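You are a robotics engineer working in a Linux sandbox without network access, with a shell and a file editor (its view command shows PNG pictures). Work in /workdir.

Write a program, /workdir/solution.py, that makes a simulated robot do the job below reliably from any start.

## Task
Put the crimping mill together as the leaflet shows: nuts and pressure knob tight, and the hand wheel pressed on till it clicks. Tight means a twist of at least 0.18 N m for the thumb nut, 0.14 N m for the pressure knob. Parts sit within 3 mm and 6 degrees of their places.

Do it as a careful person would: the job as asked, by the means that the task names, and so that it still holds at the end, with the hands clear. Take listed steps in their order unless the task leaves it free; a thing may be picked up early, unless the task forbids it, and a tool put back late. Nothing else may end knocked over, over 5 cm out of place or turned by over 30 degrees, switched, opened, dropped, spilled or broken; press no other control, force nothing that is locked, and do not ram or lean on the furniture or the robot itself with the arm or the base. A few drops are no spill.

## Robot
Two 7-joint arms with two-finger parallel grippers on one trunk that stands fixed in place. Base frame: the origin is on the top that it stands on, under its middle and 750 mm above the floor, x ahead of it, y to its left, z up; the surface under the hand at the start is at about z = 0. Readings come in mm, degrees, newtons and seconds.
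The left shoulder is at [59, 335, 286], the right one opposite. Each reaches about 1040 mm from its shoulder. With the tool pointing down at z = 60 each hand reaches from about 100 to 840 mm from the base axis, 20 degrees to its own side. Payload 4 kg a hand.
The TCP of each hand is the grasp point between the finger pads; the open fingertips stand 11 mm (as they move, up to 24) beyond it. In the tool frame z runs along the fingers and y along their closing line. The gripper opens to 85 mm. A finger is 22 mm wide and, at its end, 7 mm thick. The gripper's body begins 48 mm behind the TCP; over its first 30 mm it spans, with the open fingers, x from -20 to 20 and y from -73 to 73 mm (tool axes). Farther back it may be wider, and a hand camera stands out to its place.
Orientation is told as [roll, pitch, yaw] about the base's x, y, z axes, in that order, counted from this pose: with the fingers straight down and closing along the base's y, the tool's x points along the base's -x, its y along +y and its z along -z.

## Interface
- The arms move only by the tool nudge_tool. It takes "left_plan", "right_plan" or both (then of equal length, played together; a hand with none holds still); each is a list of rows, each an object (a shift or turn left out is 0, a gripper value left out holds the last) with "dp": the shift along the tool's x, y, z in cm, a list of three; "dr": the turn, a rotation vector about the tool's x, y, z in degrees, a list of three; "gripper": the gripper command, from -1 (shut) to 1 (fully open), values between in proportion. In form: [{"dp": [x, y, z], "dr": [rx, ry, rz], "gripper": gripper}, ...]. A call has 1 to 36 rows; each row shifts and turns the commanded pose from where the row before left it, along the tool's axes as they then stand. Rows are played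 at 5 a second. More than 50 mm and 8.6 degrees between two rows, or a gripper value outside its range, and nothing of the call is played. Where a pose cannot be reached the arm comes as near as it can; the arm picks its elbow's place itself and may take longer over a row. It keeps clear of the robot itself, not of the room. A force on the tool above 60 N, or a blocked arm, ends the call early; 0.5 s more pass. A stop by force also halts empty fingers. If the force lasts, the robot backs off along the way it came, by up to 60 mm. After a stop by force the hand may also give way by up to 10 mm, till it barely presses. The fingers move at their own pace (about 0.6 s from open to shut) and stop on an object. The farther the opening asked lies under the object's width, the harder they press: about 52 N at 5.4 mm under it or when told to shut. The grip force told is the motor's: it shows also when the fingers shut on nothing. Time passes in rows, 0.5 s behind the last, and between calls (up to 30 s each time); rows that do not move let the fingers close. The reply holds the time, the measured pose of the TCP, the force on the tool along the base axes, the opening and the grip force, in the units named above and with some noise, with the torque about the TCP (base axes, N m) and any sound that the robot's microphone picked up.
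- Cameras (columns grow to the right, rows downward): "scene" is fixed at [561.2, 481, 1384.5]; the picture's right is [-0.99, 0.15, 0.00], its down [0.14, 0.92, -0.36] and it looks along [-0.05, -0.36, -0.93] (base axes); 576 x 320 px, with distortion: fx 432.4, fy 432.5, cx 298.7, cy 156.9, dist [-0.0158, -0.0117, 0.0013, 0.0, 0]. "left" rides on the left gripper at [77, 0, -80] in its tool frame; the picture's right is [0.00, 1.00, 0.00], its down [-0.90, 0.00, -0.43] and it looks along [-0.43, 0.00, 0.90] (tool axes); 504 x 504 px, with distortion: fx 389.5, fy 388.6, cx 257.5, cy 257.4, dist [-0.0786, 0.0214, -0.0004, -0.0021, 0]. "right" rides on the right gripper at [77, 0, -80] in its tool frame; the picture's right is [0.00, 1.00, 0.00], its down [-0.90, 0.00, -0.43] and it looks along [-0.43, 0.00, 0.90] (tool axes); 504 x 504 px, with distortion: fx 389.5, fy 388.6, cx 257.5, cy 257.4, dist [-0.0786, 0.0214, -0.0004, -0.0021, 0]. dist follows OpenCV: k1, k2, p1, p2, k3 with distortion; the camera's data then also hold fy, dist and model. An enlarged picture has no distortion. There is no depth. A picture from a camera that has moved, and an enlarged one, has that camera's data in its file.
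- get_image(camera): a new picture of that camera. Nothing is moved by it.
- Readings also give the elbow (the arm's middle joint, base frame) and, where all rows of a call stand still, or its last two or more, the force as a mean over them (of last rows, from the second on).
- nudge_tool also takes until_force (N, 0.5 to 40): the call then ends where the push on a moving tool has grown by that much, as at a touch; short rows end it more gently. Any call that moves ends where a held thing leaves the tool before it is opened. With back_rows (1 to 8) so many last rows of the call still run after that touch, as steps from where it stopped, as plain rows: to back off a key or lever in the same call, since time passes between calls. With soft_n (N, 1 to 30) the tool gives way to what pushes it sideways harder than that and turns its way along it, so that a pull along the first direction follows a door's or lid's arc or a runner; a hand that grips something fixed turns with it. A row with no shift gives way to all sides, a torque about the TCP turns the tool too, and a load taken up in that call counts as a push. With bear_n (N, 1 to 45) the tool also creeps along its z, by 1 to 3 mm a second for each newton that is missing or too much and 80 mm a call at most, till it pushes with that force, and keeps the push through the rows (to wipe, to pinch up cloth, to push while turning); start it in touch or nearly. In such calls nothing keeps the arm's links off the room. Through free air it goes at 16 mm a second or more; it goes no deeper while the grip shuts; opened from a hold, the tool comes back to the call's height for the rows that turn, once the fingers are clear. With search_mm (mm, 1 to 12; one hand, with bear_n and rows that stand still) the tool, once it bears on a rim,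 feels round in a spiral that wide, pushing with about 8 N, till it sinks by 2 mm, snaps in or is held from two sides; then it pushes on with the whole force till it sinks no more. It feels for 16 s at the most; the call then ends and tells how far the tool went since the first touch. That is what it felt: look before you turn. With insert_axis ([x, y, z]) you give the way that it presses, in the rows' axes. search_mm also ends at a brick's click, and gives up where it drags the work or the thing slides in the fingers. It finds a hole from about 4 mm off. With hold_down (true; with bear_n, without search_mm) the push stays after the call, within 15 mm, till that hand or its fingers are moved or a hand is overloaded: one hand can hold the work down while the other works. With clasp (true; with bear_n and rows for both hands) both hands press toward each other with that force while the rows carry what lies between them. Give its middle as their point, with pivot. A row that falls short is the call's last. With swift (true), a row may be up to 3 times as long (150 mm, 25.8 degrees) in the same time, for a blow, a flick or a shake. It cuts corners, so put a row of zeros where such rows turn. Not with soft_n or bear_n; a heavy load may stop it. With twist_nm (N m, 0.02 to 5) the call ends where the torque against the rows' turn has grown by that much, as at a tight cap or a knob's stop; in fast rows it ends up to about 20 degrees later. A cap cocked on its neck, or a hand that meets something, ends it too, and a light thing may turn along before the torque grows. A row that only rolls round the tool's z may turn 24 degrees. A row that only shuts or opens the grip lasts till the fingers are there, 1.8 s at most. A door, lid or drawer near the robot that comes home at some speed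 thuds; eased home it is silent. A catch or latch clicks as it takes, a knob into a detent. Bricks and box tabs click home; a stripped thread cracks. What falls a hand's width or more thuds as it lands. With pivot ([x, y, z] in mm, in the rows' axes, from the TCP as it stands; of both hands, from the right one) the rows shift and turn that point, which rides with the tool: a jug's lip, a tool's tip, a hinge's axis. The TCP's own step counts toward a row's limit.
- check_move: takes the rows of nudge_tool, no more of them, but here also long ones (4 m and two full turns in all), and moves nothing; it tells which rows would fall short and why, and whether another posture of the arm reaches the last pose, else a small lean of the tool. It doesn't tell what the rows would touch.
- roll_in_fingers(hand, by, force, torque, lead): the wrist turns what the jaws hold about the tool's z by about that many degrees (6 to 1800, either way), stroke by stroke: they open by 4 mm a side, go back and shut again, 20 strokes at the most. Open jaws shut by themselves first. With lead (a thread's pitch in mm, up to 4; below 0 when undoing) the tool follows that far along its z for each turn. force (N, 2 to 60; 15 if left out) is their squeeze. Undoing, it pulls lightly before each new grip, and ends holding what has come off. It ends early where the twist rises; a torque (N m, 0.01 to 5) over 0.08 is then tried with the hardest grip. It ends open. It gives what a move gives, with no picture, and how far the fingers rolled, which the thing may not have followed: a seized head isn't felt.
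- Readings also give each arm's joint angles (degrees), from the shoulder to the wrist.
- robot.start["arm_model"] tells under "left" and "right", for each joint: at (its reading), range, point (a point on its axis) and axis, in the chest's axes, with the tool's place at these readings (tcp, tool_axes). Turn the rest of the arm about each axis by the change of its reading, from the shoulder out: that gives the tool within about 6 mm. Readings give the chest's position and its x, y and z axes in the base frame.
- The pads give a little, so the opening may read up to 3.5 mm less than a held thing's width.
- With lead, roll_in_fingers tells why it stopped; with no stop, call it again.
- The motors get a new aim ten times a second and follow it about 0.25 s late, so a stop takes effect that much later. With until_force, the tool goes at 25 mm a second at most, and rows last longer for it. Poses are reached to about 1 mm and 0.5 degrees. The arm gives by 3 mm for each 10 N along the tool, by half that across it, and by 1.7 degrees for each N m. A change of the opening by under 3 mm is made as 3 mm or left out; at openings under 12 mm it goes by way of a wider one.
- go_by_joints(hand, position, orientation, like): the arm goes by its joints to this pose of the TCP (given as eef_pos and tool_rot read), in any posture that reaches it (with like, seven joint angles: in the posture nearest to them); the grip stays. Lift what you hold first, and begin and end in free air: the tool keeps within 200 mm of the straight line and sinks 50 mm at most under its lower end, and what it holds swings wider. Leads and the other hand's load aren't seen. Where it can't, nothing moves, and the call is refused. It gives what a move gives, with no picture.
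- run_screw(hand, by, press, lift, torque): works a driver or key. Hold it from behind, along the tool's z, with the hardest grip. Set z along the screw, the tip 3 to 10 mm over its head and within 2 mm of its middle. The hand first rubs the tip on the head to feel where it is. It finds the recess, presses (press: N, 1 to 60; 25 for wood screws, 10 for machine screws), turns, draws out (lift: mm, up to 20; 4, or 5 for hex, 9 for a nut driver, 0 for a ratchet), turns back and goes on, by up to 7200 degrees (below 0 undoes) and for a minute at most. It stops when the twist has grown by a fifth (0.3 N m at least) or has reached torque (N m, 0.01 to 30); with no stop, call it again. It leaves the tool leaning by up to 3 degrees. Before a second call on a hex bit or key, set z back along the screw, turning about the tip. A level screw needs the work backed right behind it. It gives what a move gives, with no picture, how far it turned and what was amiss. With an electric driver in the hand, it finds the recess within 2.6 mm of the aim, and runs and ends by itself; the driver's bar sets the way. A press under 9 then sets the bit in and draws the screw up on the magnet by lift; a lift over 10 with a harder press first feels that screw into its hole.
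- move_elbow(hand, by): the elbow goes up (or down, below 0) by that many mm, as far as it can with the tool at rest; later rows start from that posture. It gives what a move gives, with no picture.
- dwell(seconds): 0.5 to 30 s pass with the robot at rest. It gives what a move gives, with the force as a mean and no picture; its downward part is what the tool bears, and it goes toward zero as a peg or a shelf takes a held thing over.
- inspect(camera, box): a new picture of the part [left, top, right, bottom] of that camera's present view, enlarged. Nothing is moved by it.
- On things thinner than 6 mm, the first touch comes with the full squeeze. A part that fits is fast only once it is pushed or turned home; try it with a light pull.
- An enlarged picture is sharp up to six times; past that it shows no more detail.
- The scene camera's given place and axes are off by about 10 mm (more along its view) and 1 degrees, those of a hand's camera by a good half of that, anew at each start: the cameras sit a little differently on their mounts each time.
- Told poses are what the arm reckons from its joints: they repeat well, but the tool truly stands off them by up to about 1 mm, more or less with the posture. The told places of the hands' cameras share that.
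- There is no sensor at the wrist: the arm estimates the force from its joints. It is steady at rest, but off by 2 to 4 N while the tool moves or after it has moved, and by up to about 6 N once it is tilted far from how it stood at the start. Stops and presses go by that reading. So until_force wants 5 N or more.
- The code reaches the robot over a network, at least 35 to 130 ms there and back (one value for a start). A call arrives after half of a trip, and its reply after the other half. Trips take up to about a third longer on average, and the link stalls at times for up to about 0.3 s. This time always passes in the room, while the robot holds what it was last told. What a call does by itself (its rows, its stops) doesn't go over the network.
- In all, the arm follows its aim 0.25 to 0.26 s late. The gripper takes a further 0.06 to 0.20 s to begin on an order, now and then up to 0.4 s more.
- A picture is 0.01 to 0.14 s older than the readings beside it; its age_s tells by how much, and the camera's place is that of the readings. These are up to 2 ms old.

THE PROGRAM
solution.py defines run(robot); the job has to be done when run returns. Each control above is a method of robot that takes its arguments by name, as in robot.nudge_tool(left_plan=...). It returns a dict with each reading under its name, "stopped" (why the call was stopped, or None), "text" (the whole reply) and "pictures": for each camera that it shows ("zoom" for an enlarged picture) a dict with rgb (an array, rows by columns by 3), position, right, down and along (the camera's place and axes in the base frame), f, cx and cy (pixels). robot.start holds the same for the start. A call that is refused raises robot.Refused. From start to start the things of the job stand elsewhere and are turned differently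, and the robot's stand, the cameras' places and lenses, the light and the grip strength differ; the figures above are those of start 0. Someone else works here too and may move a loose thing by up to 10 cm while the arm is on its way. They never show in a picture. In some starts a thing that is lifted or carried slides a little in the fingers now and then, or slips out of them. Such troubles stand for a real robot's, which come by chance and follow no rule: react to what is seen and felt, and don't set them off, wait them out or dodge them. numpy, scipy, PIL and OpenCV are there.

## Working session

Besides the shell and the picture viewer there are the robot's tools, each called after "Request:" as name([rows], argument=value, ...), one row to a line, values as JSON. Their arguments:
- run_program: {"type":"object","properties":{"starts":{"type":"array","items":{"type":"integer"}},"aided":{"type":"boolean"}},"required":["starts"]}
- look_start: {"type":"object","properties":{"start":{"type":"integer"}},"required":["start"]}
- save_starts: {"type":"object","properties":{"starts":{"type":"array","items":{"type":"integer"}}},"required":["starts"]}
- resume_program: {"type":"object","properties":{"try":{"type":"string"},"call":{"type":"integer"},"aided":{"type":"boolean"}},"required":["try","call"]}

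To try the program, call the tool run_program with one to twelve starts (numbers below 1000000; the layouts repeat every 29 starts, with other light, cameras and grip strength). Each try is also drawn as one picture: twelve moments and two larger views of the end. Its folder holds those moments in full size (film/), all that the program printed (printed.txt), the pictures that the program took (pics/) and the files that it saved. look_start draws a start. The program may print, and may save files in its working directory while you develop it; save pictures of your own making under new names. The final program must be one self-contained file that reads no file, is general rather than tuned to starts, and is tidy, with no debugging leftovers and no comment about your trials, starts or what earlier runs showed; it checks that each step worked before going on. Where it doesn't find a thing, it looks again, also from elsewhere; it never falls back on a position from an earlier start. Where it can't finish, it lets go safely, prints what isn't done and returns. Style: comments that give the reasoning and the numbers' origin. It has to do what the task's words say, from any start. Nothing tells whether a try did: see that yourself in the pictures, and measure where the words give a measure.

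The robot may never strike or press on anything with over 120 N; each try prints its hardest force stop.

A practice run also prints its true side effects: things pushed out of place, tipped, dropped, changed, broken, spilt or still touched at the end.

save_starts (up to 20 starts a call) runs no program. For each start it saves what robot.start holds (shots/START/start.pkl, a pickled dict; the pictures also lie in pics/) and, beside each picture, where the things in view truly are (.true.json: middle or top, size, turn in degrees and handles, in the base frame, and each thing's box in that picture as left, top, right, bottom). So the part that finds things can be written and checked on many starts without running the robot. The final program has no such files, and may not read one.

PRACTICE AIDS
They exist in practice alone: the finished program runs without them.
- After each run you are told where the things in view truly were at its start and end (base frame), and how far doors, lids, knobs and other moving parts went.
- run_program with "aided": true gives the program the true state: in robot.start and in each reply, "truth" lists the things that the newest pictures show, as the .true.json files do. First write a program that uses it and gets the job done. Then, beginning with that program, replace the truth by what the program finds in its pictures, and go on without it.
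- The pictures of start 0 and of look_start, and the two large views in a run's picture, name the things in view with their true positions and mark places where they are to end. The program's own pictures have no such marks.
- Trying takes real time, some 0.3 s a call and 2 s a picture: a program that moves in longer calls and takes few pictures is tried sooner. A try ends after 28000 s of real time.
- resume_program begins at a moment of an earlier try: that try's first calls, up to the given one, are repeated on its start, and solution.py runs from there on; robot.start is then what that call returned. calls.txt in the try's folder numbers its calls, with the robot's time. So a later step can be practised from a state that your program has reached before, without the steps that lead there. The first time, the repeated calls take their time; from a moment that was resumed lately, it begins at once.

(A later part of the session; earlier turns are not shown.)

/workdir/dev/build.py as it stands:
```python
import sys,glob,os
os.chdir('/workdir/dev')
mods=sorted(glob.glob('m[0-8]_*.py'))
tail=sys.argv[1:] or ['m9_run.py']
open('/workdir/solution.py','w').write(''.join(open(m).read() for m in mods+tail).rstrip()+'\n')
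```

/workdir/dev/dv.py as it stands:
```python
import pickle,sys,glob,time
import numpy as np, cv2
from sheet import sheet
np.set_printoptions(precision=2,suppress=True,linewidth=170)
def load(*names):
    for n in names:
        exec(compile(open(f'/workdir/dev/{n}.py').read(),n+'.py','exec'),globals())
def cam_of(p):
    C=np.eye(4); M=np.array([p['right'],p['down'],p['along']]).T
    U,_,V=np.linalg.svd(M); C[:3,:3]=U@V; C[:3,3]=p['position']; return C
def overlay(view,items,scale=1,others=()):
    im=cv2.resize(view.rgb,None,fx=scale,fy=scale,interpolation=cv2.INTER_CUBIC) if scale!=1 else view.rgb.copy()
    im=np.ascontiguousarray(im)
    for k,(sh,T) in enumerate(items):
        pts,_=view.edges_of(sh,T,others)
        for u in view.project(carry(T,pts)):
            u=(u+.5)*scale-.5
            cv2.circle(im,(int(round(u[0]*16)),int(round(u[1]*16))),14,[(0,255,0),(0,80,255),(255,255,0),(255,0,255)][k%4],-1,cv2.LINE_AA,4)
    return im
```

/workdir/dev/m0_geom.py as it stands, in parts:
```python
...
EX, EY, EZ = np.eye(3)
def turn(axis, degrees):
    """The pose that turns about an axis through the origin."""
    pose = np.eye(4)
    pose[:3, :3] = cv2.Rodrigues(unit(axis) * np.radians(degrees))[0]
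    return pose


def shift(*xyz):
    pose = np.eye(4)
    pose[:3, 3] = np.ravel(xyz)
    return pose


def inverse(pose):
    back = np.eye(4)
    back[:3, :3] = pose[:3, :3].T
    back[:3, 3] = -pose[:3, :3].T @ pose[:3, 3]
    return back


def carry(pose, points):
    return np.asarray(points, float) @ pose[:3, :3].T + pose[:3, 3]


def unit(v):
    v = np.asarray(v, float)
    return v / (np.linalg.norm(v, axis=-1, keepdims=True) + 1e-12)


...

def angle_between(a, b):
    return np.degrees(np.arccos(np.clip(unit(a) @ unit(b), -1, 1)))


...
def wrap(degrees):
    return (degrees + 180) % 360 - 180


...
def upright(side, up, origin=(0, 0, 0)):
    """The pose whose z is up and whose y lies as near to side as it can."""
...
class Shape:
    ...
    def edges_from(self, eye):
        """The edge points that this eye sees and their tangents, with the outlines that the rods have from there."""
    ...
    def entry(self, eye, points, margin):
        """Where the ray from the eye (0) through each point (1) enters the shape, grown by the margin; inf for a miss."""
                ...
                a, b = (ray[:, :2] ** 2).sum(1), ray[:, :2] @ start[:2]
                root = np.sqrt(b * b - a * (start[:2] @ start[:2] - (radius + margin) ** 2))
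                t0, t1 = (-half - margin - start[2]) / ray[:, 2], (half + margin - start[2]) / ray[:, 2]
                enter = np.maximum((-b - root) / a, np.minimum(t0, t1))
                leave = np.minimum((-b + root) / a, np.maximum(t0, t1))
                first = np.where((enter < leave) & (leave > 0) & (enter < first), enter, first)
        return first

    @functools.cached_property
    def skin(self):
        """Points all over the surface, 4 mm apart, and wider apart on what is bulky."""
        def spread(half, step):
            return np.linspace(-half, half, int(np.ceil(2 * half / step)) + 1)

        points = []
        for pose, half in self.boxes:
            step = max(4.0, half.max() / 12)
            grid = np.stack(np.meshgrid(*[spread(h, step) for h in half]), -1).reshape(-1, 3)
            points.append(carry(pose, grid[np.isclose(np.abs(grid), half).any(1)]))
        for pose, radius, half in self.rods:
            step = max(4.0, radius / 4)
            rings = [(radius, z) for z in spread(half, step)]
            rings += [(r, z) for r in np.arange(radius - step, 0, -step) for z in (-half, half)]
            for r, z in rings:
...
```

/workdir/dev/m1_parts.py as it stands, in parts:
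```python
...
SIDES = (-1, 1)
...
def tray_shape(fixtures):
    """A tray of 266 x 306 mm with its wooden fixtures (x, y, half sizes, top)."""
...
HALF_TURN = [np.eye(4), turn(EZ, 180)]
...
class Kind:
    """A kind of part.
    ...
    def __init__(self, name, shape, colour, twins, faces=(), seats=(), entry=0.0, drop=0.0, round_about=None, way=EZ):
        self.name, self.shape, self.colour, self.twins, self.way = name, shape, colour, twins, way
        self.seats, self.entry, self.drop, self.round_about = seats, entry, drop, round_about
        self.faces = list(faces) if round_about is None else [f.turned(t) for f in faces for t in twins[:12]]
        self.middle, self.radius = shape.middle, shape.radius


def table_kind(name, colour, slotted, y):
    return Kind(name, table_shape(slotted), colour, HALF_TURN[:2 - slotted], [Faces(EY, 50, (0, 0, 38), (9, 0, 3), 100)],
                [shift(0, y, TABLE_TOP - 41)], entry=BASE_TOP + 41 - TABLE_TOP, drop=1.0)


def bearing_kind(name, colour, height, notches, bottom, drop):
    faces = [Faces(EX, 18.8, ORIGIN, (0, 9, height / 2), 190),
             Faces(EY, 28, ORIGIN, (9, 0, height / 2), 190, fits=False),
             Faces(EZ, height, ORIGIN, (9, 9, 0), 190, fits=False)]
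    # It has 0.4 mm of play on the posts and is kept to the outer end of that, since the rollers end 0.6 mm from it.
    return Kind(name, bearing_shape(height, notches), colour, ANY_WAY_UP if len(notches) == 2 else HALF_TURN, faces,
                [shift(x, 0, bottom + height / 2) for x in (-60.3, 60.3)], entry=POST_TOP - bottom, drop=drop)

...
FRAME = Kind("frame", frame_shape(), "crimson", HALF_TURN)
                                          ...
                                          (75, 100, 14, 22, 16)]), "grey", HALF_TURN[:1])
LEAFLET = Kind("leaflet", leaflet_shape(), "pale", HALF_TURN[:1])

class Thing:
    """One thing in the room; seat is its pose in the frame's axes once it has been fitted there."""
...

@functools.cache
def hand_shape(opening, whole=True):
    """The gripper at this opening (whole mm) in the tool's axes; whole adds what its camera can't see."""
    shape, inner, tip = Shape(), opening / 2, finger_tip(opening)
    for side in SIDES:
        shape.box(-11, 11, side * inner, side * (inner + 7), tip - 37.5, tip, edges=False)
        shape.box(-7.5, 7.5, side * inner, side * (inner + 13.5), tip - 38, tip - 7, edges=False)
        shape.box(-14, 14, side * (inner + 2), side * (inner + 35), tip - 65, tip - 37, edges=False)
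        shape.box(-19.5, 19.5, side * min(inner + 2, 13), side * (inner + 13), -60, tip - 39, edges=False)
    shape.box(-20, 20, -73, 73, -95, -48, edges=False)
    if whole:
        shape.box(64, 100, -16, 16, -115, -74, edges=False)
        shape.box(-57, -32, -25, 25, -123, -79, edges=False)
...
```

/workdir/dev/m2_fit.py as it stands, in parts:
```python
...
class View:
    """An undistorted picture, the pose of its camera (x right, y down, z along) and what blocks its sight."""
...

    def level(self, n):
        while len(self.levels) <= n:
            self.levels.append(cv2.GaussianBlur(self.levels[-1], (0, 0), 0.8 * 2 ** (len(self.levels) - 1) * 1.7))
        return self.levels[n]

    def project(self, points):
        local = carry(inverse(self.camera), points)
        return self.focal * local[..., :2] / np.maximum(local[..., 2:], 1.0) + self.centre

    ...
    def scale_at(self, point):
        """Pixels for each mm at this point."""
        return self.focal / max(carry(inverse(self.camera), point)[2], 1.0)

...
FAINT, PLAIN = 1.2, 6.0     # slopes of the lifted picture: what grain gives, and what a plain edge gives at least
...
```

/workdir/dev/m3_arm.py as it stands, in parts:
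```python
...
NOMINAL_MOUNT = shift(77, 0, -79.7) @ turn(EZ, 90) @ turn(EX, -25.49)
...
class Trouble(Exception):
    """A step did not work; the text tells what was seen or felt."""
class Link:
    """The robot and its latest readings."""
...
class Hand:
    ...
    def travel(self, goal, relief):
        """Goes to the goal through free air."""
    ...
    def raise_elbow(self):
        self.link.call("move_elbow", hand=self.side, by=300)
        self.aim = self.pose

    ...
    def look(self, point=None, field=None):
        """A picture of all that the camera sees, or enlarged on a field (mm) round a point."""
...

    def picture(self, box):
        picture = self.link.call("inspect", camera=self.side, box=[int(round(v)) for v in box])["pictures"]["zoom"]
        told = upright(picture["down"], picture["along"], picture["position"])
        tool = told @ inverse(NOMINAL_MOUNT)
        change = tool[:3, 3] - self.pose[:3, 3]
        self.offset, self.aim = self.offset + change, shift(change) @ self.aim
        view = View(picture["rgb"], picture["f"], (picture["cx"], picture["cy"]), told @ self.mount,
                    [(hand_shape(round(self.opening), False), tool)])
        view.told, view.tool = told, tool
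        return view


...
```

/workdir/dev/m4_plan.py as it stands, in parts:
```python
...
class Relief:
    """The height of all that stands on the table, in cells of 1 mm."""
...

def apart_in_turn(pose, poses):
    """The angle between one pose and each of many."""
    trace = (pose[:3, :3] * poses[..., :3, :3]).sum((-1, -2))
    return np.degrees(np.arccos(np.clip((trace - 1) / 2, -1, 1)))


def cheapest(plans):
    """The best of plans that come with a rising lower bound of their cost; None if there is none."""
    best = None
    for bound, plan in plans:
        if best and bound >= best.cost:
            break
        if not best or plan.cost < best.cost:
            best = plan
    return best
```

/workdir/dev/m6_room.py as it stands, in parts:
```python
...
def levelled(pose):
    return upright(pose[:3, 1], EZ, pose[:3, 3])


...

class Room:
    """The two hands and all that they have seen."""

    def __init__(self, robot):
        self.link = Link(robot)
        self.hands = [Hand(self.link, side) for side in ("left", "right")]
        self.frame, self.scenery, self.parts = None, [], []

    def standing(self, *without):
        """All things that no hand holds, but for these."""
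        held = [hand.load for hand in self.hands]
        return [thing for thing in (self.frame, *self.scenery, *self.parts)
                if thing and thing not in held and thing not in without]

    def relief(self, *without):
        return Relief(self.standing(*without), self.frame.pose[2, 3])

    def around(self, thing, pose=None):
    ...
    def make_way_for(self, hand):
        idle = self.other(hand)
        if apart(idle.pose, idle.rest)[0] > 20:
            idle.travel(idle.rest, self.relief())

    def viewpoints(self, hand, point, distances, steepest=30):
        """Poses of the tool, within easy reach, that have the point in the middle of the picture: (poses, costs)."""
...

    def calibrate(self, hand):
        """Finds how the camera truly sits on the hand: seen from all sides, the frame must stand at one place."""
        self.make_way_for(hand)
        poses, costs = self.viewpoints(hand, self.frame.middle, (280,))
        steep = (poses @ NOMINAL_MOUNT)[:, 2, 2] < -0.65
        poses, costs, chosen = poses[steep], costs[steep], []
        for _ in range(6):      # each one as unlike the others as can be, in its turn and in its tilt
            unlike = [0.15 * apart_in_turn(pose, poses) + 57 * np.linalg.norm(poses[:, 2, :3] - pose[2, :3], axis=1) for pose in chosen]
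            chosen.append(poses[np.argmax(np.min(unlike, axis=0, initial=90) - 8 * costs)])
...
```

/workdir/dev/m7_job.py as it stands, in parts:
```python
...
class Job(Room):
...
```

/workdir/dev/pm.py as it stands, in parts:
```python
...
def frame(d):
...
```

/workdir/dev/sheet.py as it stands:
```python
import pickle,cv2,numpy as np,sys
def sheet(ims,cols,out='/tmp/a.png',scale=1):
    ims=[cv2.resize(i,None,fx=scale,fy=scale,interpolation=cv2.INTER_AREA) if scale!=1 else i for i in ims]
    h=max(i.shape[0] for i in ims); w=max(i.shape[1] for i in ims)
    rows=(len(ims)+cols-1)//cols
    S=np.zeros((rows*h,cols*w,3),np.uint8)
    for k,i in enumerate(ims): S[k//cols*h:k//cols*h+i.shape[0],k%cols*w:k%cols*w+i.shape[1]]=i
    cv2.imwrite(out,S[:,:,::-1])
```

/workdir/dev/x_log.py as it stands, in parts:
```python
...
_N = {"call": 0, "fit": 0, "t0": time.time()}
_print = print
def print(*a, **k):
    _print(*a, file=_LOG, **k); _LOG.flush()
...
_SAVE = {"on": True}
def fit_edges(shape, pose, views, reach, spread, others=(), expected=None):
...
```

View /tmp/a.png

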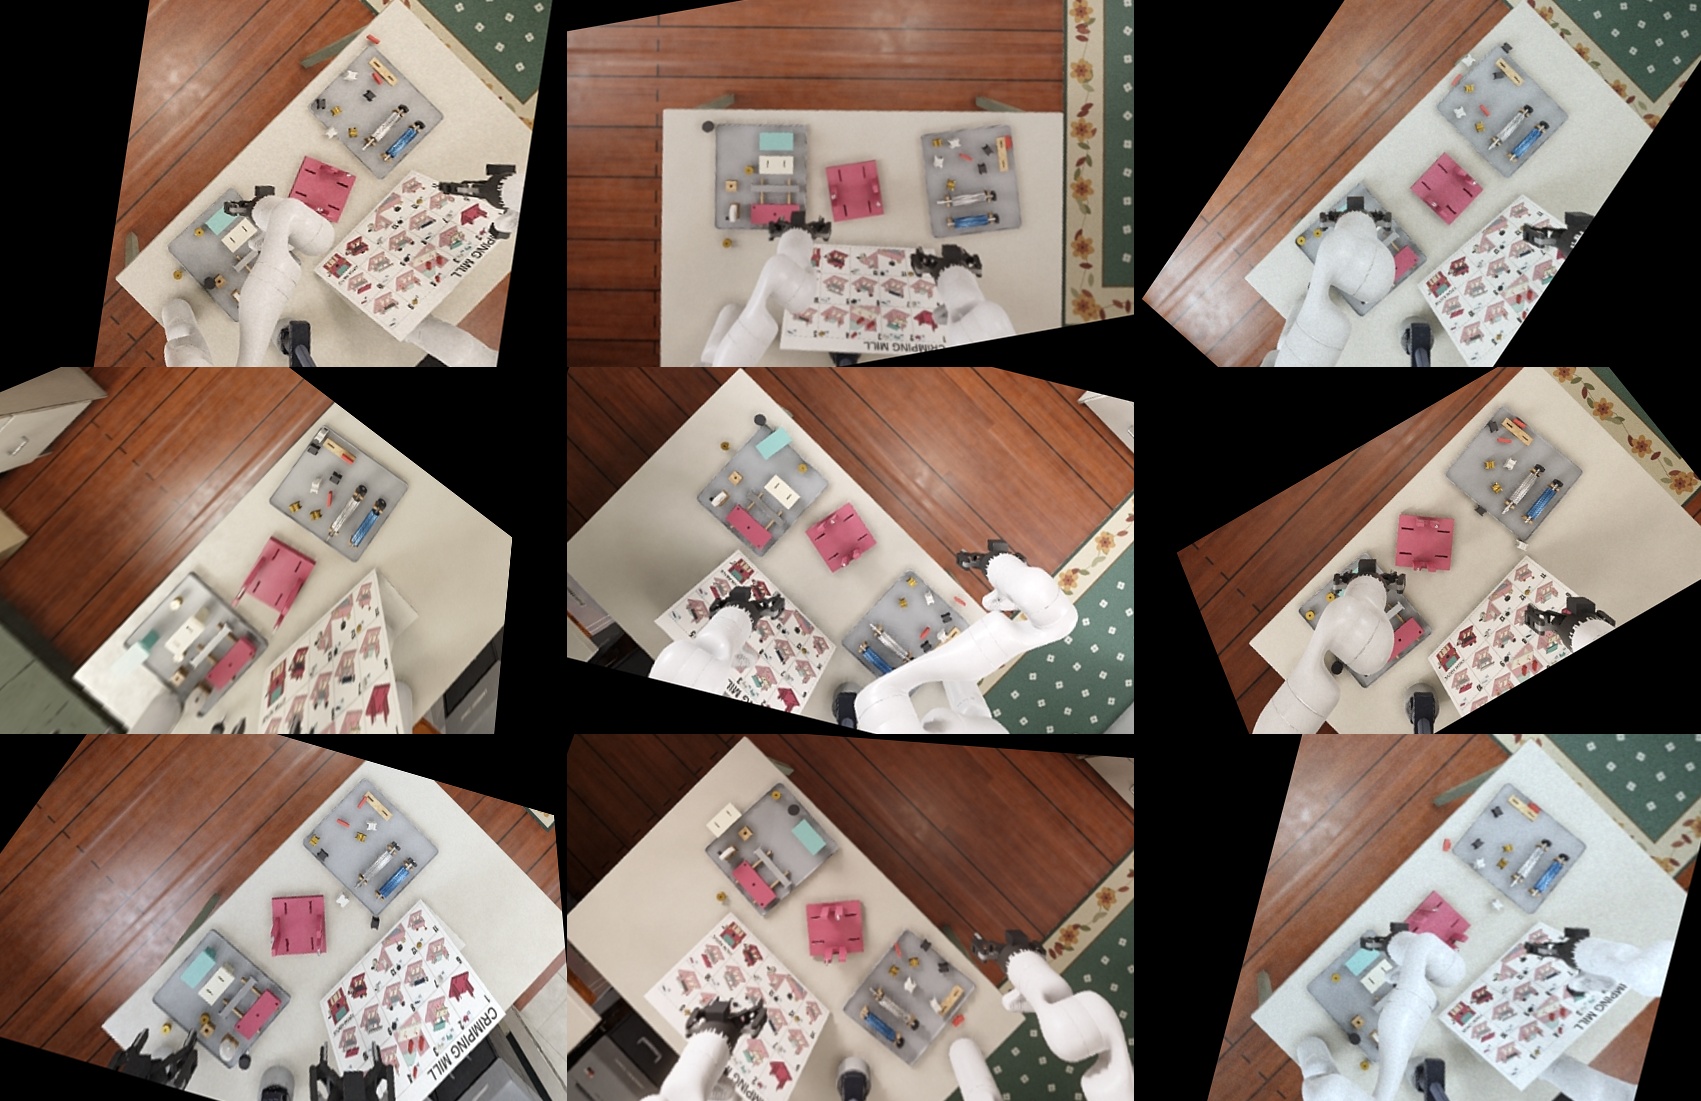

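```bash
cd /workdir/dev; cat > m5_find.py <<'EOF'
# ---------------------------------------------------------------- searching pictures
def between(value, low, high, slack):
    """1 from low to high, falling to 0 within the slack."""
    return np.clip(1 + np.minimum(value - low, high - value) / slack, 0, 1)


def likeness(view, rgb, colour):
    """How well pixels of a view fit a colour, 0 to 1."""
    hue, chroma, light = cv2.split(cv2.cvtColor(rgb.astype(np.float32) / view.white, cv2.COLOR_RGB2HSV))
    hues, chromas, lights = COLOURS[colour]
    fits = between(chroma, *chromas, 0.1) * between(light, *lights, 0.12)
    return fits * between(wrap(hue - np.mean(hues)), -np.ptp(hues) / 2, np.ptp(hues) / 2, 8) if hues else fits


# Hue in degrees, saturation, and brightness as a share of the table's.
COLOURS = {"crimson": ((330, 355), (0.3, 0.9), (0.2, 2)), "red": ((357, 375), (0.55, 1), (0.3, 2)),
           "brass": ((25, 58), (0.5, 1), (0.15, 2)), "teal": ((155, 195), (0.15, 0.6), (0.4, 2)),
           "blue": ((195, 230), (0.3, 1), (0.1, 2)), "black": (None, (0, 0.45), (0, 0.4)),
           "pale": (None, (0, 0.2), (0.6, 2)), "steel": (None, (0, 0.25), (0.15, 2)), "grey": (None, (0, 0.2), (0.4, 1))}
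BEARINGS = 12   # into so many directions the edges are sorted


class Chart:
    """A view redrawn on a level plane: a layer of edges for each direction, and last one of a colour."""

    def __init__(self, view, centre, half, height, cell, colour):
        self.eye, self.height, self.cell = view.camera[:3, 3], height, cell
        self.corner, size = np.array(centre[:2]) - half, int(2 * half / cell) + 1
        x, y = self.corner[:, None, None] + cell * np.mgrid[:size, :size]
        pixels = view.project(np.dstack([x, y, np.full(x.shape, height)])).astype(np.float32)
        coarse = cell * view.scale_at((*centre[:2], height))
        level = int(np.clip(np.log2(coarse * 1.1), 0, 3))
        flat = cv2.remap(view.level(level), pixels, None, cv2.INTER_LINEAR, borderMode=cv2.BORDER_REPLICATE)
        along_x, along_y = (cv2.Sobel(flat, -1, *order, scale=1 / 8) for order in ((0, 1), (1, 0)))
        doubled = ((along_x + 1j * along_y) ** 2).sum(2)
        strength, across = np.sqrt(np.abs(doubled)).astype(np.float32), np.angle(doubled) / 2
        step = np.dstack([np.sin(across), np.cos(across)]).astype(np.float32)
        grid = np.dstack(np.mgrid[:size, :size][::-1]).astype(np.float32)
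        crest = np.all([strength >= 0.9 * cv2.remap(strength, grid + side * step, None, cv2.INTER_LINEAR) for side in SIDES], 0)
        inside = ((pixels > 2) & (pixels < view.size - 2)).all(2)
        sure = np.sqrt(np.clip((strength - FAINT) / (PLAIN - FAINT), 0, 1)) * crest * inside
        layers = []
        for direction in np.arange(BEARINGS) * np.pi / BEARINGS:
            edges = (sure * np.maximum(np.cos(2 * (across - direction)), 0) ** 3).astype(np.float32)
            layers.append(np.maximum(edges, 0.7 * cv2.dilate(edges, np.ones((3, 3)))))
        tint = likeness(view, cv2.remap(view.rgb, pixels, None, cv2.INTER_LINEAR), colour) * inside
        self.layers = (255 * np.array(layers + [tint])).astype(np.uint8)

    def cells(self, points):
        """Where points of the room show on the chart, in cells."""
        on_plane = self.eye + (points - self.eye) * (self.height - self.eye[2]) / (points[:, 2:] - self.eye[2])
        return (on_plane[:, :2] - self.corner) / self.cell

    def scores(self, shape, pose, reach):
        """How well the shape matches at each shift of up to reach cells from the pose."""
        eye = carry(inverse(pose), self.eye)
        points, tangents, faces = shape.sketch(tuple(np.rint(unit(eye - shape.middle) * 8)))
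        cells = self.cells(carry(pose, points))
        along = self.cells(carry(pose, points + tangents)) - cells
        directions = np.rint(np.arctan2(along[:, 0], -along[:, 1]) * BEARINGS / np.pi).astype(int) % BEARINGS
        windows = np.lib.stride_tricks.sliding_window_view(self.layers, (2 * reach + 1,) * 2, axis=(1, 2))

        def mean(layers, cells):
            x, y = np.clip(np.rint(cells).astype(int) - reach, 0, windows.shape[1] - 1).T
            return windows[layers, x, y].sum(0, np.uint16) / (255 * len(cells))

        return mean(directions, cells) * (0.2 + 0.8 * mean(-1, self.cells(carry(pose, faces))))


def search(view, kind, rests, centre, reach, count=1):
    """The best poses of a thing whose middle lies within reach mm of the centre: [(score, pose)].

    rests are the ways that it may lie, as poses over the origin; each is tried at all headings.
    """
    cell = max(1.0, kind.radius / 40)
    height = np.mean([carry(rest, kind.middle)[2] for rest in rests])
    chart = Chart(view, centre, reach + 1.8 * kind.radius + 10, height, cell, kind.colour)
    # A template holds only as far as the parallax of the thing's height stays within a cell or two.
    span = min(reach, 2 * cell * (chart.eye[2] - height) / max(height, 15))
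    steps = np.linspace(-1, 1, 2 * int(np.ceil(reach / span)) + 1)[1::2] * reach
    span = int(np.ceil(reach / len(steps) / cell))
    found = []
    for x, y in itertools.product(centre[0] + steps, centre[1] + steps):
        for rest in rests:
            period = kind.period(rest)
            for yaw in np.linspace(0, period, max(1, int(np.radians(period) * kind.radius / (2.5 * cell))), endpoint=False):
                pose = shift(x, y, 0) @ turn(EZ, yaw) @ rest
                scores = chart.scores(kind.shape, pose, span)
                best = np.unravel_index(scores.argmax(), scores.shape)
                found.append((scores[best], shift(*(np.array(best) - span) * cell, 0) @ pose))
    kept = []
    for score, pose in sorted(found, key=lambda entry: -entry[0]):
        if all(kind.unlike(pose, other) for _, other in kept):
            kept.append((score, pose))
            if len(kept) == count:
                break
    return kept


EOF
python3 - <<'EOF'
s=open('m0_geom.py').read()
s=s.replace('''    @functools.cached_property
    def skin(self):''','''    @functools.cache
    def sketch(self, direction):
        """A thinned-out look from afar: 100 edge points, their tangents, and 40 points on the faces."""
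        eye = self.middle + 20 * self.radius * unit(direction)
        points, tangents = self.edges_from(eye)
        # The faces' points are drawn in a little, so that none falls on the background.
        faces = self.middle + 0.85 * (self.skin[self.entry(eye, self.skin, -0.15) >= 1] - self.middle)
        some, few = (np.linspace(0, len(full) - 1, min(count, len(full))).astype(int) for full, count in ((points, 100), (faces, 40)))
        return points[some], tangents[some], faces[few]

    @functools.cached_property
    def skin(self):''')
open('m0_geom.py','w').write(s)
s=open('m1_parts.py').read()
s=s.replace('''        self.middle, self.radius = shape.middle, shape.radius

''','''        self.middle, self.radius = shape.middle, shape.radius

    def period(self, rest):
        """By how many degrees a part that lies so has to be turned about the vertical to look the same."""
        if self.round_about == 2 and abs(rest[2, 2]) > 0.99:
            return 1
        return 360 if self.unlike(rest, turn(EZ, 180) @ rest) else 180

    def unlike(self, a, b):
        """Whether two poses differ by more than a fit makes good, or the part's symmetry."""
        if np.linalg.norm(carry(a, self.middle) - carry(b, self.middle)) > max(4.0, 0.15 * self.radius):
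            return True
        return apart_in_turn(a, b @ np.array(self.twins)).min() > 14

''',1)
open('m1_parts.py','w').write(s)
s=open('m4_plan.py').read()
i=s.index('def apart_in_turn'); j=s.index('def cheapest')
f=s[i:j]; s=s[:i]+s[j:]
open('m4_plan.py','w').write(s)
s=open('m0_geom.py').read()
s=s.replace('def angle_between',f+'def angle_between')
open('m0_geom.py','w').write(s)
s=open('m2_fit.py').read()
s=s.replace('''    def level(self, n):''','''    @functools.cached_property
    def white(self):
        """The colour of the table: that of the brighter ones among the pixels that have little colour."""
        pixels = self.rgb[::4, ::4].reshape(-1, 3).astype(np.float32)
        order = np.argsort(pixels.min(1) - 0.5 * np.ptp(pixels, axis=1))
        return np.median(pixels[order[-len(order) // 5:]], axis=0) + 1

    def level(self, n):''')
open('m2_fit.py','w').write(s)
EOF
cat > t.py <<'EOF'
import dv; from dv import *
dv.load('m0_geom','m1_parts','m2_fit','m5_find'); from dv import *
import json
ims=[]
BARE=Kind('tray',tray_shape([]),'grey',HALF_TURN)
for s in range(int(sys.argv[1]),int(sys.argv[2])):
    st=pickle.load(open(f'/workdir/shots/{s}/start.pkl','rb')); p=st['pictures']['scene']
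    v=View(p['rgb'],p['f'],(p['cx'],p['cy']),cam_of(p))
    T=json.load(open(f'/workdir/shots/{s}/pics/000_scene.true.json'))['things']
    t=time.time(); f=search(v,FRAME,[np.eye(4)],(500,0),400,2); t1=time.time()
    c=f[0][1][:3,3]
    tr=search(v,BARE,[np.eye(4)],c,400,6); t2=time.time()
    lf=search(v,LEAFLET,[shift(0,-85,0)],c,420,2); t3=time.time()
    print(s,'frame',[round(a,2) for a,_ in f],c[:2]-T[0]['centre'][:2],'tray',[round(a,2) for a,_ in tr],'leaf',[round(a,2) for a,_ in lf],'t %.1f %.1f %.1f'%(t1-t,t2-t1,t3-t2))
    ims.append(overlay(v,[(FRAME.shape,f[0][1]),(BARE.shape,tr[0][1]),(BARE.shape,tr[1][1]),(LEAFLET.shape,lf[0][1])]))
sheet(ims,3)
EOF
python3 t.py 0 12
```

```text
0 frame [np.float64(0.54), np.float64(0.36)] [ 1.87 -8.88] tray [np.float64(0.66), np.float64(0.55), np.float64(0.42), np.float64(0.4), np.float64(0.39), np.float64(0.37)] leaf [np.float64(0.65), np.float64(0.63)] t 0.6 0.1 0.3
1 frame [np.float64(0.54), np.float64(0.37)] [-9.13 11.79] tray [np.float64(0.63), np.float64(0.57), np.float64(0.51), np.float64(0.48), np.float64(0.46), np.float64(0.42)] leaf [np.float64(0.52), np.float64(0.47)] t 0.3 0.1 0.2
2 frame [np.float64(0.54), np.float64(0.38)] [-6.77 13.23] tray [np.float64(0.72), np.float64(0.49), np.float64(0.48), np.float64(0.43), np.float64(0.43), np.float64(0.37)] leaf [np.float64(0.56), np.float64(0.52)] t 0.2 0.1 0.4
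3 frame [np.float64(0.58), np.float64(0.37)] [ 4.09 20.  ] tray [np.float64(0.65), np.float64(0.63), np.float64(0.56), np.float64(0.5), np.float64(0.49), np.float64(0.44)] leaf [np.float64(0.62), np.float64(0.61)] t 0.5 0.1 0.4
4 frame [np.float64(0.65), np.float64(0.44)] [2.64 9.27] tray [np.float64(0.71), np.float64(0.55), np.float64(0.51), np.float64(0.43), np.float64(0.41), np.float64(0.41)] leaf [np.float64(0.51), np.float64(0.49)] t 0.2 0.1 0.2
5 frame [np.float64(0.64), np.float64(0.44)] [16.52 -1.23] tray [np.float64(0.71), np.float64(0.65), np.float64(0.55), np.float64(0.5), np.float64(0.46), np.float64(0.34)] leaf [np.float64(0.55), np.float64(0.44)] t 0.2 0.1 0.2
6 frame [np.float64(0.61), np.float64(0.42)] [ -6.43 -13.55] tray [np.float64(0.71), np.float64(0.64), np.float64(0.55), np.float64(0.47), np.float64(0.46), np.float64(0.43)] leaf [np.float64(0.51), np.float64(0.5)] t 0.3 0.1 0.4
7 frame [np.float64(0.55), np.float64(0.38)] [-41.42   5.59] tray [np.float64(0.69), np.float64(0.63), np.float64(0.5), np.float64(0.48), np.float64(0.45), np.float64(0.43)] leaf [np.float64(0.73), np.float64(0.69)] t 1.0 0.1 0.7
8 frame [np.float64(0.55), np.float64(0.46)] [-11.23  -0.39] tray [np.float64(0.61), np.float64(0.56), np.float64(0.55), np.float64(0.46), np.float64(0.45), np.float64(0.44)] leaf [np.float64(0.65), np.float64(0.6)] t 0.2 0.1 0.4
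9 frame [np.float64(0.58), np.float64(0.42)] [ 1.56 -5.34] tray [np.float64(0.66), np.float64(0.64), np.float64(0.61), np.float64(0.58), np.float64(0.44), np.float64(0.39)] leaf [np.float64(0.64), np.float64(0.63)] t 0.2 0.1 0.4
10 frame [np.float64(0.57), np.float64(0.45)] [-4.34 11.82] tray [np.float64(0.66), np.float64(0.56), np.float64(0.48), np.float64(0.39), np.float64(0.38), np.float64(0.38)] leaf [np.float64(0.77), np.float64(0.75)] t 0.2 0.1 0.4
11 frame [np.float64(0.6), np.float64(0.38)] [-4.7   1.09] tray [np.float64(0.67), np.float64(0.56), np.float64(0.48), np.float64(0.45), np.float64(0.39), np.float64(0.35)] leaf [np.float64(0.8), np.float64(0.67)] t 0.2 0.1 0.3
```

View /tmp/a.png

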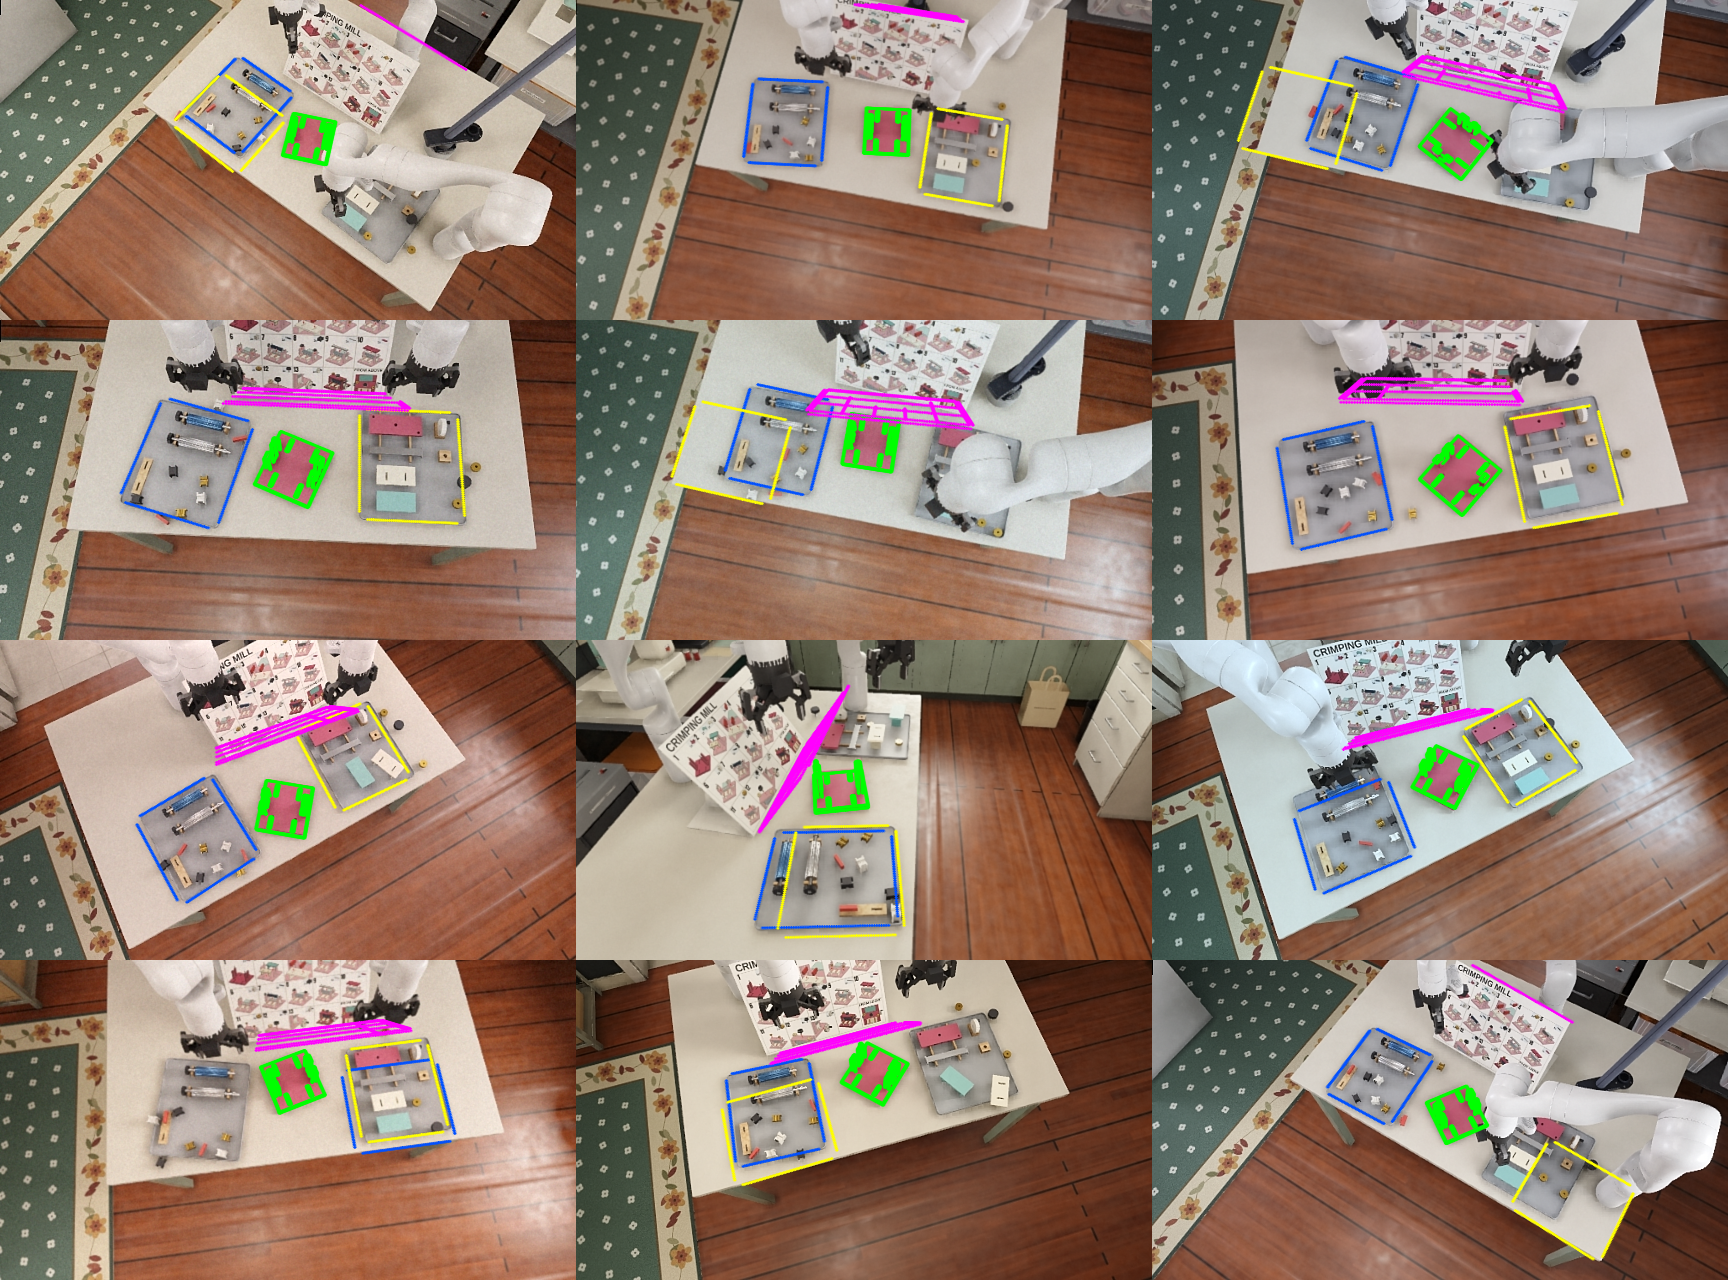

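```bash
cd /workdir/dev; python3 - <<'EOF'
s=open('m3_arm.py').read()
s=s.replace('''    def picture(self, box):''','''    def panorama(self):
        """All that the camera sees at twice the sharpness, joined from four enlarged quarters."""
        size = np.array(self.lens["rgb"].shape[1::-1])
        tiles = [self.picture(np.r_[corner, corner + 0.54 * size]) for corner in 0.46 * size * np.array(list(np.ndindex(2, 2)))]
        focal, whole = 2 * self.lens["f"], tuple(2 * size + 40)
        centre, total, weights = np.array(whole) / 2, 0.0, 1e-6
        for tile in tiles:
            scale = focal / tile.focal
            move = np.c_[scale * np.eye(2), centre - scale * tile.centre]
            fade = np.outer(*(np.minimum(np.arange(n), np.arange(n)[::-1]) for n in tile.size[::-1])).astype(np.float32)
            weight = cv2.warpAffine(fade, move, whole)[..., None] + 1e-3 * cv2.warpAffine(
                np.ones_like(fade), move, whole, borderValue=1e-2)[..., None]
            total += weight * cv2.warpAffine(tile.rgb, move, whole, borderMode=cv2.BORDER_REPLICATE)
            weights += weight
        view = View(np.rint(total / weights).astype(np.uint8), focal, centre, tiles[0].camera, tiles[0].blockers)
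        view.told = tiles[0].told
        return view

    def picture(self, box):''')
open('m3_arm.py','w').write(s)
s=open('m5_find.py').read()
s=s.replace("def search(view, kind, rests, centre, reach, count=1):","def search(view, kind, rests, centre, reach, count=1, allowed=None):")
s=s.replace("""                scores = chart.scores(kind.shape, pose, span)
""","""                if allowed and not allowed(pose):
                    continue
                scores = chart.scores(kind.shape, pose, span)
""")
open('m5_find.py','w').write(s)
s=open('m6_room.py').read()
s=s.replace("""        return Relief(self.standing(*without), self.frame.pose[2, 3])
""","""        known = any(thing.kind is LEAFLET for thing in self.scenery)
        return Relief(self.standing(*without), self.frame.pose[2, 3] if known else TALLEST)
""")
s=s.replace("class Room:","TALLEST = 255.0     # the leaflet's height; till that is found, the hands stay above it\n\n\nclass Room:")
s=s.replace('''    def calibrate(self, hand):''','''    def hand_for(self, point):
        return min(self.hands, key=lambda hand: np.linalg.norm(hand.shoulder - point))

    def go_over(self, hand, point, distance, unlike=None):
        """Aims the camera at a point from as straight above as the arm allows, or from beside an earlier view."""
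        self.make_way_for(hand)
        poses, costs = self.viewpoints(hand, point, (distance, distance + 50))
        if not len(poses):
            raise Trouble(f"the {hand.side} camera can't be aimed at {np.round(point)}")
        sights = (poses @ NOMINAL_MOUNT)[:, :3, 2]
        costs = costs + 12 * (1 + sights[:, 2]) + 0.004 * apart_in_turn(hand.pose, poses)
        if unlike:
            costs += 8 * np.maximum(0.45 - np.linalg.norm(sights - unlike.camera[:3, 2], axis=1), 0)
        hand.travel(poses[costs.argmin()], self.relief())

    def calibrate(self, hand):''')
open('m6_room.py','w').write(s)
s=open('m1_parts.py').read()
s=s.replace('LEAFLET = Kind(','BARE_TRAY = Kind("tray", tray_shape([]), "grey", HALF_TURN)\nLEAFLET = Kind(')
open('m1_parts.py','w').write(s)
EOF
cat > x_col.py <<'EOF'
def run(robot):
    out = {"views": {}, "truth": {}}
    try:
        job = Job(robot); _SAVE["on"] = False
        def keep(tag, v):
            out["views"][tag] = dict(rgb=cv2.imencode(".png", v.rgb)[1], f=v.focal, c=v.centre, told=getattr(v, "told", v.camera), side=getattr(v, "side", None))
            for t in job.link.readings.get("truth", []) if not isinstance(job.link.readings.get("truth"), dict) else job.link.readings["truth"]["things"]:
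                out["truth"][(t["name"], *np.round(np.array(t["centre"]) / 10))] = t
            return v
        call = Link.call
        def spy(self, control, **a):
            r = call(self, control, **a)
            T = r.get("truth", [])
            for t in (T["things"] if isinstance(T, dict) else T): out["truth"][(t["name"], *np.round(np.array(t["centre"]) / 10))] = t
            return r
        Link.call = spy
        for hand in job.hands:
            hand.travel(hand.rest, job.relief()); hand.raise_elbow()
        p = job.link.call("get_image", camera="scene")["pictures"]["scene"]
        scene = keep("scene", View(p["rgb"], p["f"], (p["cx"], p["cy"]), upright(p["down"], p["along"], p["position"])))
        flat = [np.eye(4)]
        job.frame = Thing(FRAME, search(scene, FRAME, flat, (500, 0), 400)[0][1]); c = job.frame.pose[:3, 3]
        trays = []
        for s, P in search(scene, BARE_TRAY, flat, c, 400, 30):
            if np.linalg.norm(P[:3, 3] - c) > 200 and all(np.linalg.norm(P[:3, 3] - q) > 400 for q in trays): trays.append(P[:3, 3])
        trays = sorted(trays[:2], key=lambda q: -q[1]); out["trays"] = trays
        back = unit(np.cross(trays[1] - trays[0], EZ)); back *= -np.sign(back @ c)
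        for n, (hand, q) in enumerate(zip(job.hands, trays)):
            job.go_over(hand, q, 420); v = hand.panorama(); v.side = n; keep(f"tray{n}a", v)
            job.go_over(hand, q, 420, v); v = hand.panorama(); v.side = n; keep(f"tray{n}b", v)
        job.go_over(hand, c, 420); v = hand.panorama(); v.side = 1; keep("frame", v)
        f = fit_edges(FRAME.shape, search(v, FRAME, flat, c, 80)[0][1], [v], 8, (10, 10, 10, 2, 2, 10)); job.frame.pose = levelled(f.pose); c = job.frame.pose[:3, 3]
        q = c + 260 * back
        job.go_over(hand, q + 100 * EZ, 480); v = hand.look(); v.side = 1; keep("leaf", v)
        s, P = search(v, LEAFLET, flat, c + 220 * back, 120, 1, lambda P: angle_between(P[:3, 1], back) < 30)[0]
        g = fit_edges(LEAFLET.shape, P, [v], 10, (10, 10, 5, 1, 1, 5))
        job.scenery.append(Thing(LEAFLET, levelled(g.pose))); out["leaflet"] = g.pose
        for hand in job.hands[::-1]: job.calibrate(hand)
        out["mounts"] = [h.mount for h in job.hands]; out["frame"] = job.frame.pose
        _print("frame %.2f leaf %.2f %.2f real %.0f" % (f.support, s, g.support, time.time() - _N["t0"]))
    except Exception:
        print(traceback.format_exc()); _print(traceback.format_exc()[-400:])
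    pickle.dump(out, open("survey.pkl", "wb"))
EOF
python3 build.py x_log.py x_col.py
```

```text
(no output)
```

Request:
run_program(starts=[29,30,33], aided=true)

```text
start 29: the program ran to its end; ended at 73 s after 47 calls; force stops 0; side effects: none; picture: runs/025_start29/film.png
truly, at the start (base frame, mm): mill frame middle [434.0, -98.0, 55.0], turned 158.0 degrees; low bearing middle [667.0, -142.0, 11.0], turned -153.0 degrees; low bearing middle [603.0, -192.0, 11.0], turned 96.0 degrees; middle bearing middle [771.0, -179.0, 19.0], turned -14.0 degrees; middle bearing middle [604.0, -124.0, 19.0], turned -136.0 degrees; top bearing middle [687.0, -96.0, 14.0], turned 91.0 degrees; top bearing middle [712.0, -240.0, 14.0], turned -44.0 degrees; lower roller middle [615.0, -276.0, 25.0], turned -135.0 degrees; upper roller middle [576.0, -332.0, 25.0], turned -135.0 degrees; pressure bar middle [246.0, 107.0, 18.0], turned 133.0 degrees; top yoke middle [190.0, 56.0, 18.0], turned 133.0 degrees; feed table middle [304.0, 154.0, 25.0], turned 133.0 degrees; delivery table middle [354.0, 200.0, 25.0], turned 133.0 degrees; paper guide middle [880.0, -252.0, 10.0], turned -32.0 degrees; paper guide middle [763.0, -261.0, 15.0], turned -57.0 degrees; thumb nut middle [307.0, 266.0, 13.0], turned 157.0 degrees
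truly, at the end (base frame, mm): mill frame middle [434.0, -98.0, 55.0], turned 158.0 degrees; low bearing middle [667.0, -142.0, 11.0], turned -153.0 degrees; low bearing middle [603.0, -192.0, 11.0], turned 96.0 degrees; middle bearing middle [771.0, -179.0, 19.0], turned -14.0 degrees; middle bearing middle [604.0, -124.0, 19.0], turned -136.0 degrees; top bearing middle [687.0, -96.0, 14.0], turned 91.0 degrees; top bearing middle [712.0, -240.0, 14.0], turned -44.0 degrees; lower roller middle [615.0, -276.0, 25.0], turned -135.0 degrees; upper roller middle [576.0, -332.0, 25.0], turned -135.0 degrees; pressure bar middle [246.0, 107.0, 18.0], turned 133.0 degrees; top yoke middle [190.0, 56.0, 18.0], turned 133.0 degrees; feed table middle [304.0, 154.0, 25.0], turned 133.0 degrees; delivery table middle [354.0, 200.0, 25.0], turned 133.0 degrees; paper guide middle [880.0, -252.0, 10.0], turned -32.0 degrees; paper guide middle [763.0, -261.0, 15.0], turned -57.0 degrees; thumb nut middle [307.0, 266.0, 13.0], turned 157.0 degrees
Traceback (most recent call last):
  File "solution.py", line 1523, in run
    for hand in job.hands[::-1]: job.calibrate(hand)
                                 ~~~~~~~~~~~~~^^^^^^
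  File "solution.py", line 1253, in calibrate
    raise Trouble(f"the {hand.side} camera shows the frame in only {len(good)} pictures")
<run_path>.Trouble: the right camera shows the frame in only 2 pictures

start 30: the program ran to its end; ended at 99 s after 60 calls; force stops 0; side effects: none; picture: runs/025_start30/film.png
truly, at the start (base frame, mm): mill frame middle [445.0, -24.0, 55.0], turned 99.0 degrees; low bearing middle [591.0, -267.0, 11.0], turned -167.0 degrees; low bearing middle [467.0, -309.0, 11.0], turned 78.0 degrees; middle bearing middle [537.0, -270.0, 19.0], turned -97.0 degrees; middle bearing middle [592.0, -316.0, 19.0], turned 13.0 degrees; top bearing middle [570.0, -417.0, 14.0], turned -52.0 degrees; top bearing middle [515.0, -401.0, 14.0], turned 102.0 degrees; lower roller middle [429.0, -352.0, 25.0], turned -173.0 degrees; upper roller middle [364.0, -371.0, 25.0], turned -173.0 degrees; pressure bar middle [454.0, 210.0, 18.0], turned 90.0 degrees; top yoke middle [379.0, 210.0, 18.0], turned 90.0 degrees; feed table middle [529.0, 205.0, 25.0], turned 90.0 degrees; delivery table middle [597.0, 205.0, 25.0], turned 90.0 degrees; paper guide middle [550.0, -351.0, 15.0], turned -24.0 degrees; paper guide middle [594.0, -480.0, 10.0], turned -83.0 degrees; thumb nut middle [506.0, 288.0, 13.0], turned 1.0 degrees
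truly, at the end (base frame, mm): mill frame middle [445.0, -24.0, 55.0], turned 99.0 degrees; low bearing middle [591.0, -267.0, 11.0], turned -167.0 degrees; low bearing middle [467.0, -309.0, 11.0], turned 78.0 degrees; middle bearing middle [537.0, -270.0, 19.0], turned -97.0 degrees; middle bearing middle [592.0, -316.0, 19.0], turned 13.0 degrees; top bearing middle [570.0, -417.0, 14.0], turned -52.0 degrees; top bearing middle [515.0, -401.0, 14.0], turned 102.0 degrees; lower roller middle [429.0, -352.0, 25.0], turned -173.0 degrees; upper roller middle [364.0, -371.0, 25.0], turned -173.0 degrees; pressure bar middle [454.0, 210.0, 18.0], turned 90.0 degrees; top yoke middle [379.0, 210.0, 18.0], turned 90.0 degrees; feed table middle [529.0, 205.0, 25.0], turned 90.0 degrees; delivery table middle [597.0, 205.0, 25.0], turned 90.0 degrees; paper guide middle [550.0, -351.0, 15.0], turned -24.0 degrees; paper guide middle [594.0, -480.0, 10.0], turned -83.0 degrees; thumb nut middle [506.0, 288.0, 13.0], turned 1.0 degrees
frame 0.81 leaf 0.52 0.40 real 102

start 33: the program ran to its end; ended at 100 s after 60 calls; force stops 0; side effects: none; picture: runs/025_start33/film.png
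truly, at the start (base frame, mm): mill frame middle [434.0, -94.0, 55.0], turned 136.0 degrees; low bearing middle [619.0, -193.0, 11.0], turned 109.0 degrees; low bearing middle [734.0, -161.0, 11.0], turned -173.0 degrees; middle bearing middle [818.0, -159.0, 14.0], turned -44.0 degrees; middle bearing middle [663.0, -131.0, 19.0], turned 115.0 degrees; top bearing middle [774.0, -249.0, 14.0], turned -170.0 degrees; top bearing middle [857.0, -275.0, 9.0], turned 137.0 degrees; lower roller middle [615.0, -276.0, 25.0], turned -135.0 degrees; upper roller middle [576.0, -332.0, 25.0], turned -135.0 degrees; pressure bar middle [258.0, 109.0, 18.0], turned 131.0 degrees; top yoke middle [201.0, 60.0, 18.0], turned 131.0 degrees; feed table middle [318.0, 155.0, 25.0], turned 131.0 degrees; delivery table middle [369.0, 200.0, 25.0], turned 131.0 degrees; paper guide middle [760.0, -122.0, 10.0], turned -127.0 degrees; paper guide middle [668.0, -206.0, 15.0], turned 129.0 degrees; thumb nut middle [282.0, 339.0, 13.0], turned 23.0 degrees
truly, at the end (base frame, mm): mill frame middle [434.0, -94.0, 55.0], turned 136.0 degrees; low bearing middle [619.0, -193.0, 11.0], turned 109.0 degrees; low bearing middle [734.0, -161.0, 11.0], turned -173.0 degrees; middle bearing middle [818.0, -159.0, 14.0], turned -44.0 degrees; middle bearing middle [663.0, -131.0, 19.0], turned 115.0 degrees; top bearing middle [774.0, -249.0, 14.0], turned -170.0 degrees; top bearing middle [857.0, -275.0, 9.0], turned 137.0 degrees; lower roller middle [615.0, -276.0, 25.0], turned -135.0 degrees; upper roller middle [576.0, -332.0, 25.0], turned -135.0 degrees; pressure bar middle [258.0, 109.0, 18.0], turned 131.0 degrees; top yoke middle [201.0, 60.0, 18.0], turned 131.0 degrees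; feed table middle [318.0, 155.0, 25.0], turned 131.0 degrees; delivery table middle [369.0, 200.0, 25.0], turned 131.0 degrees; paper guide middle [760.0, -122.0, 10.0], turned -127.0 degrees; paper guide middle [668.0, -206.0, 15.0], turned 129.0 degrees; thumb nut middle [282.0, 339.0, 13.0], turned 23.0 degrees
Traceback (most recent call last):
  File "solution.py", line 1523, in run
    for hand in job.hands[::-1]: job.calibrate(hand)
                                 ~~~~~~~~~~~~~^^^^^^
  File "solution.py", line 1253, in calibrate
    raise Trouble(f"the {hand.side} camera shows the frame in only {len(good)} pictures")
<run_path>.Trouble: the left camera shows the frame in only 1 pictures
```

```bash
ls /workdir/runs | tail -4; cd /workdir/runs; ls -la --time-style=full-iso 02[5-7]*/survey.pkl 02[5-7]*/solution.py
```

```text
024_start3
025_start29
025_start30
025_start33
-rw-r--r-- 1 agent agent   77684 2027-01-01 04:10:21.377423511 +0000 025_start29/solution.py
-rw-r--r-- 1 agent agent 6616964 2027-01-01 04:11:36.536157159 +0000 025_start29/survey.pkl
-rw-r--r-- 1 agent agent   77684 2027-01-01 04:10:19.956555865 +0000 025_start30/solution.py
-rw-r--r-- 1 agent agent 6717416 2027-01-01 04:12:02.512745158 +0000 025_start30/survey.pkl
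-rw-r--r-- 1 agent agent   77684 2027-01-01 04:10:21.805991897 +0000 025_start33/solution.py
-rw-r--r-- 1 agent agent 6778291 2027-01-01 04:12:02.605339145 +0000 025_start33/survey.pkl
```

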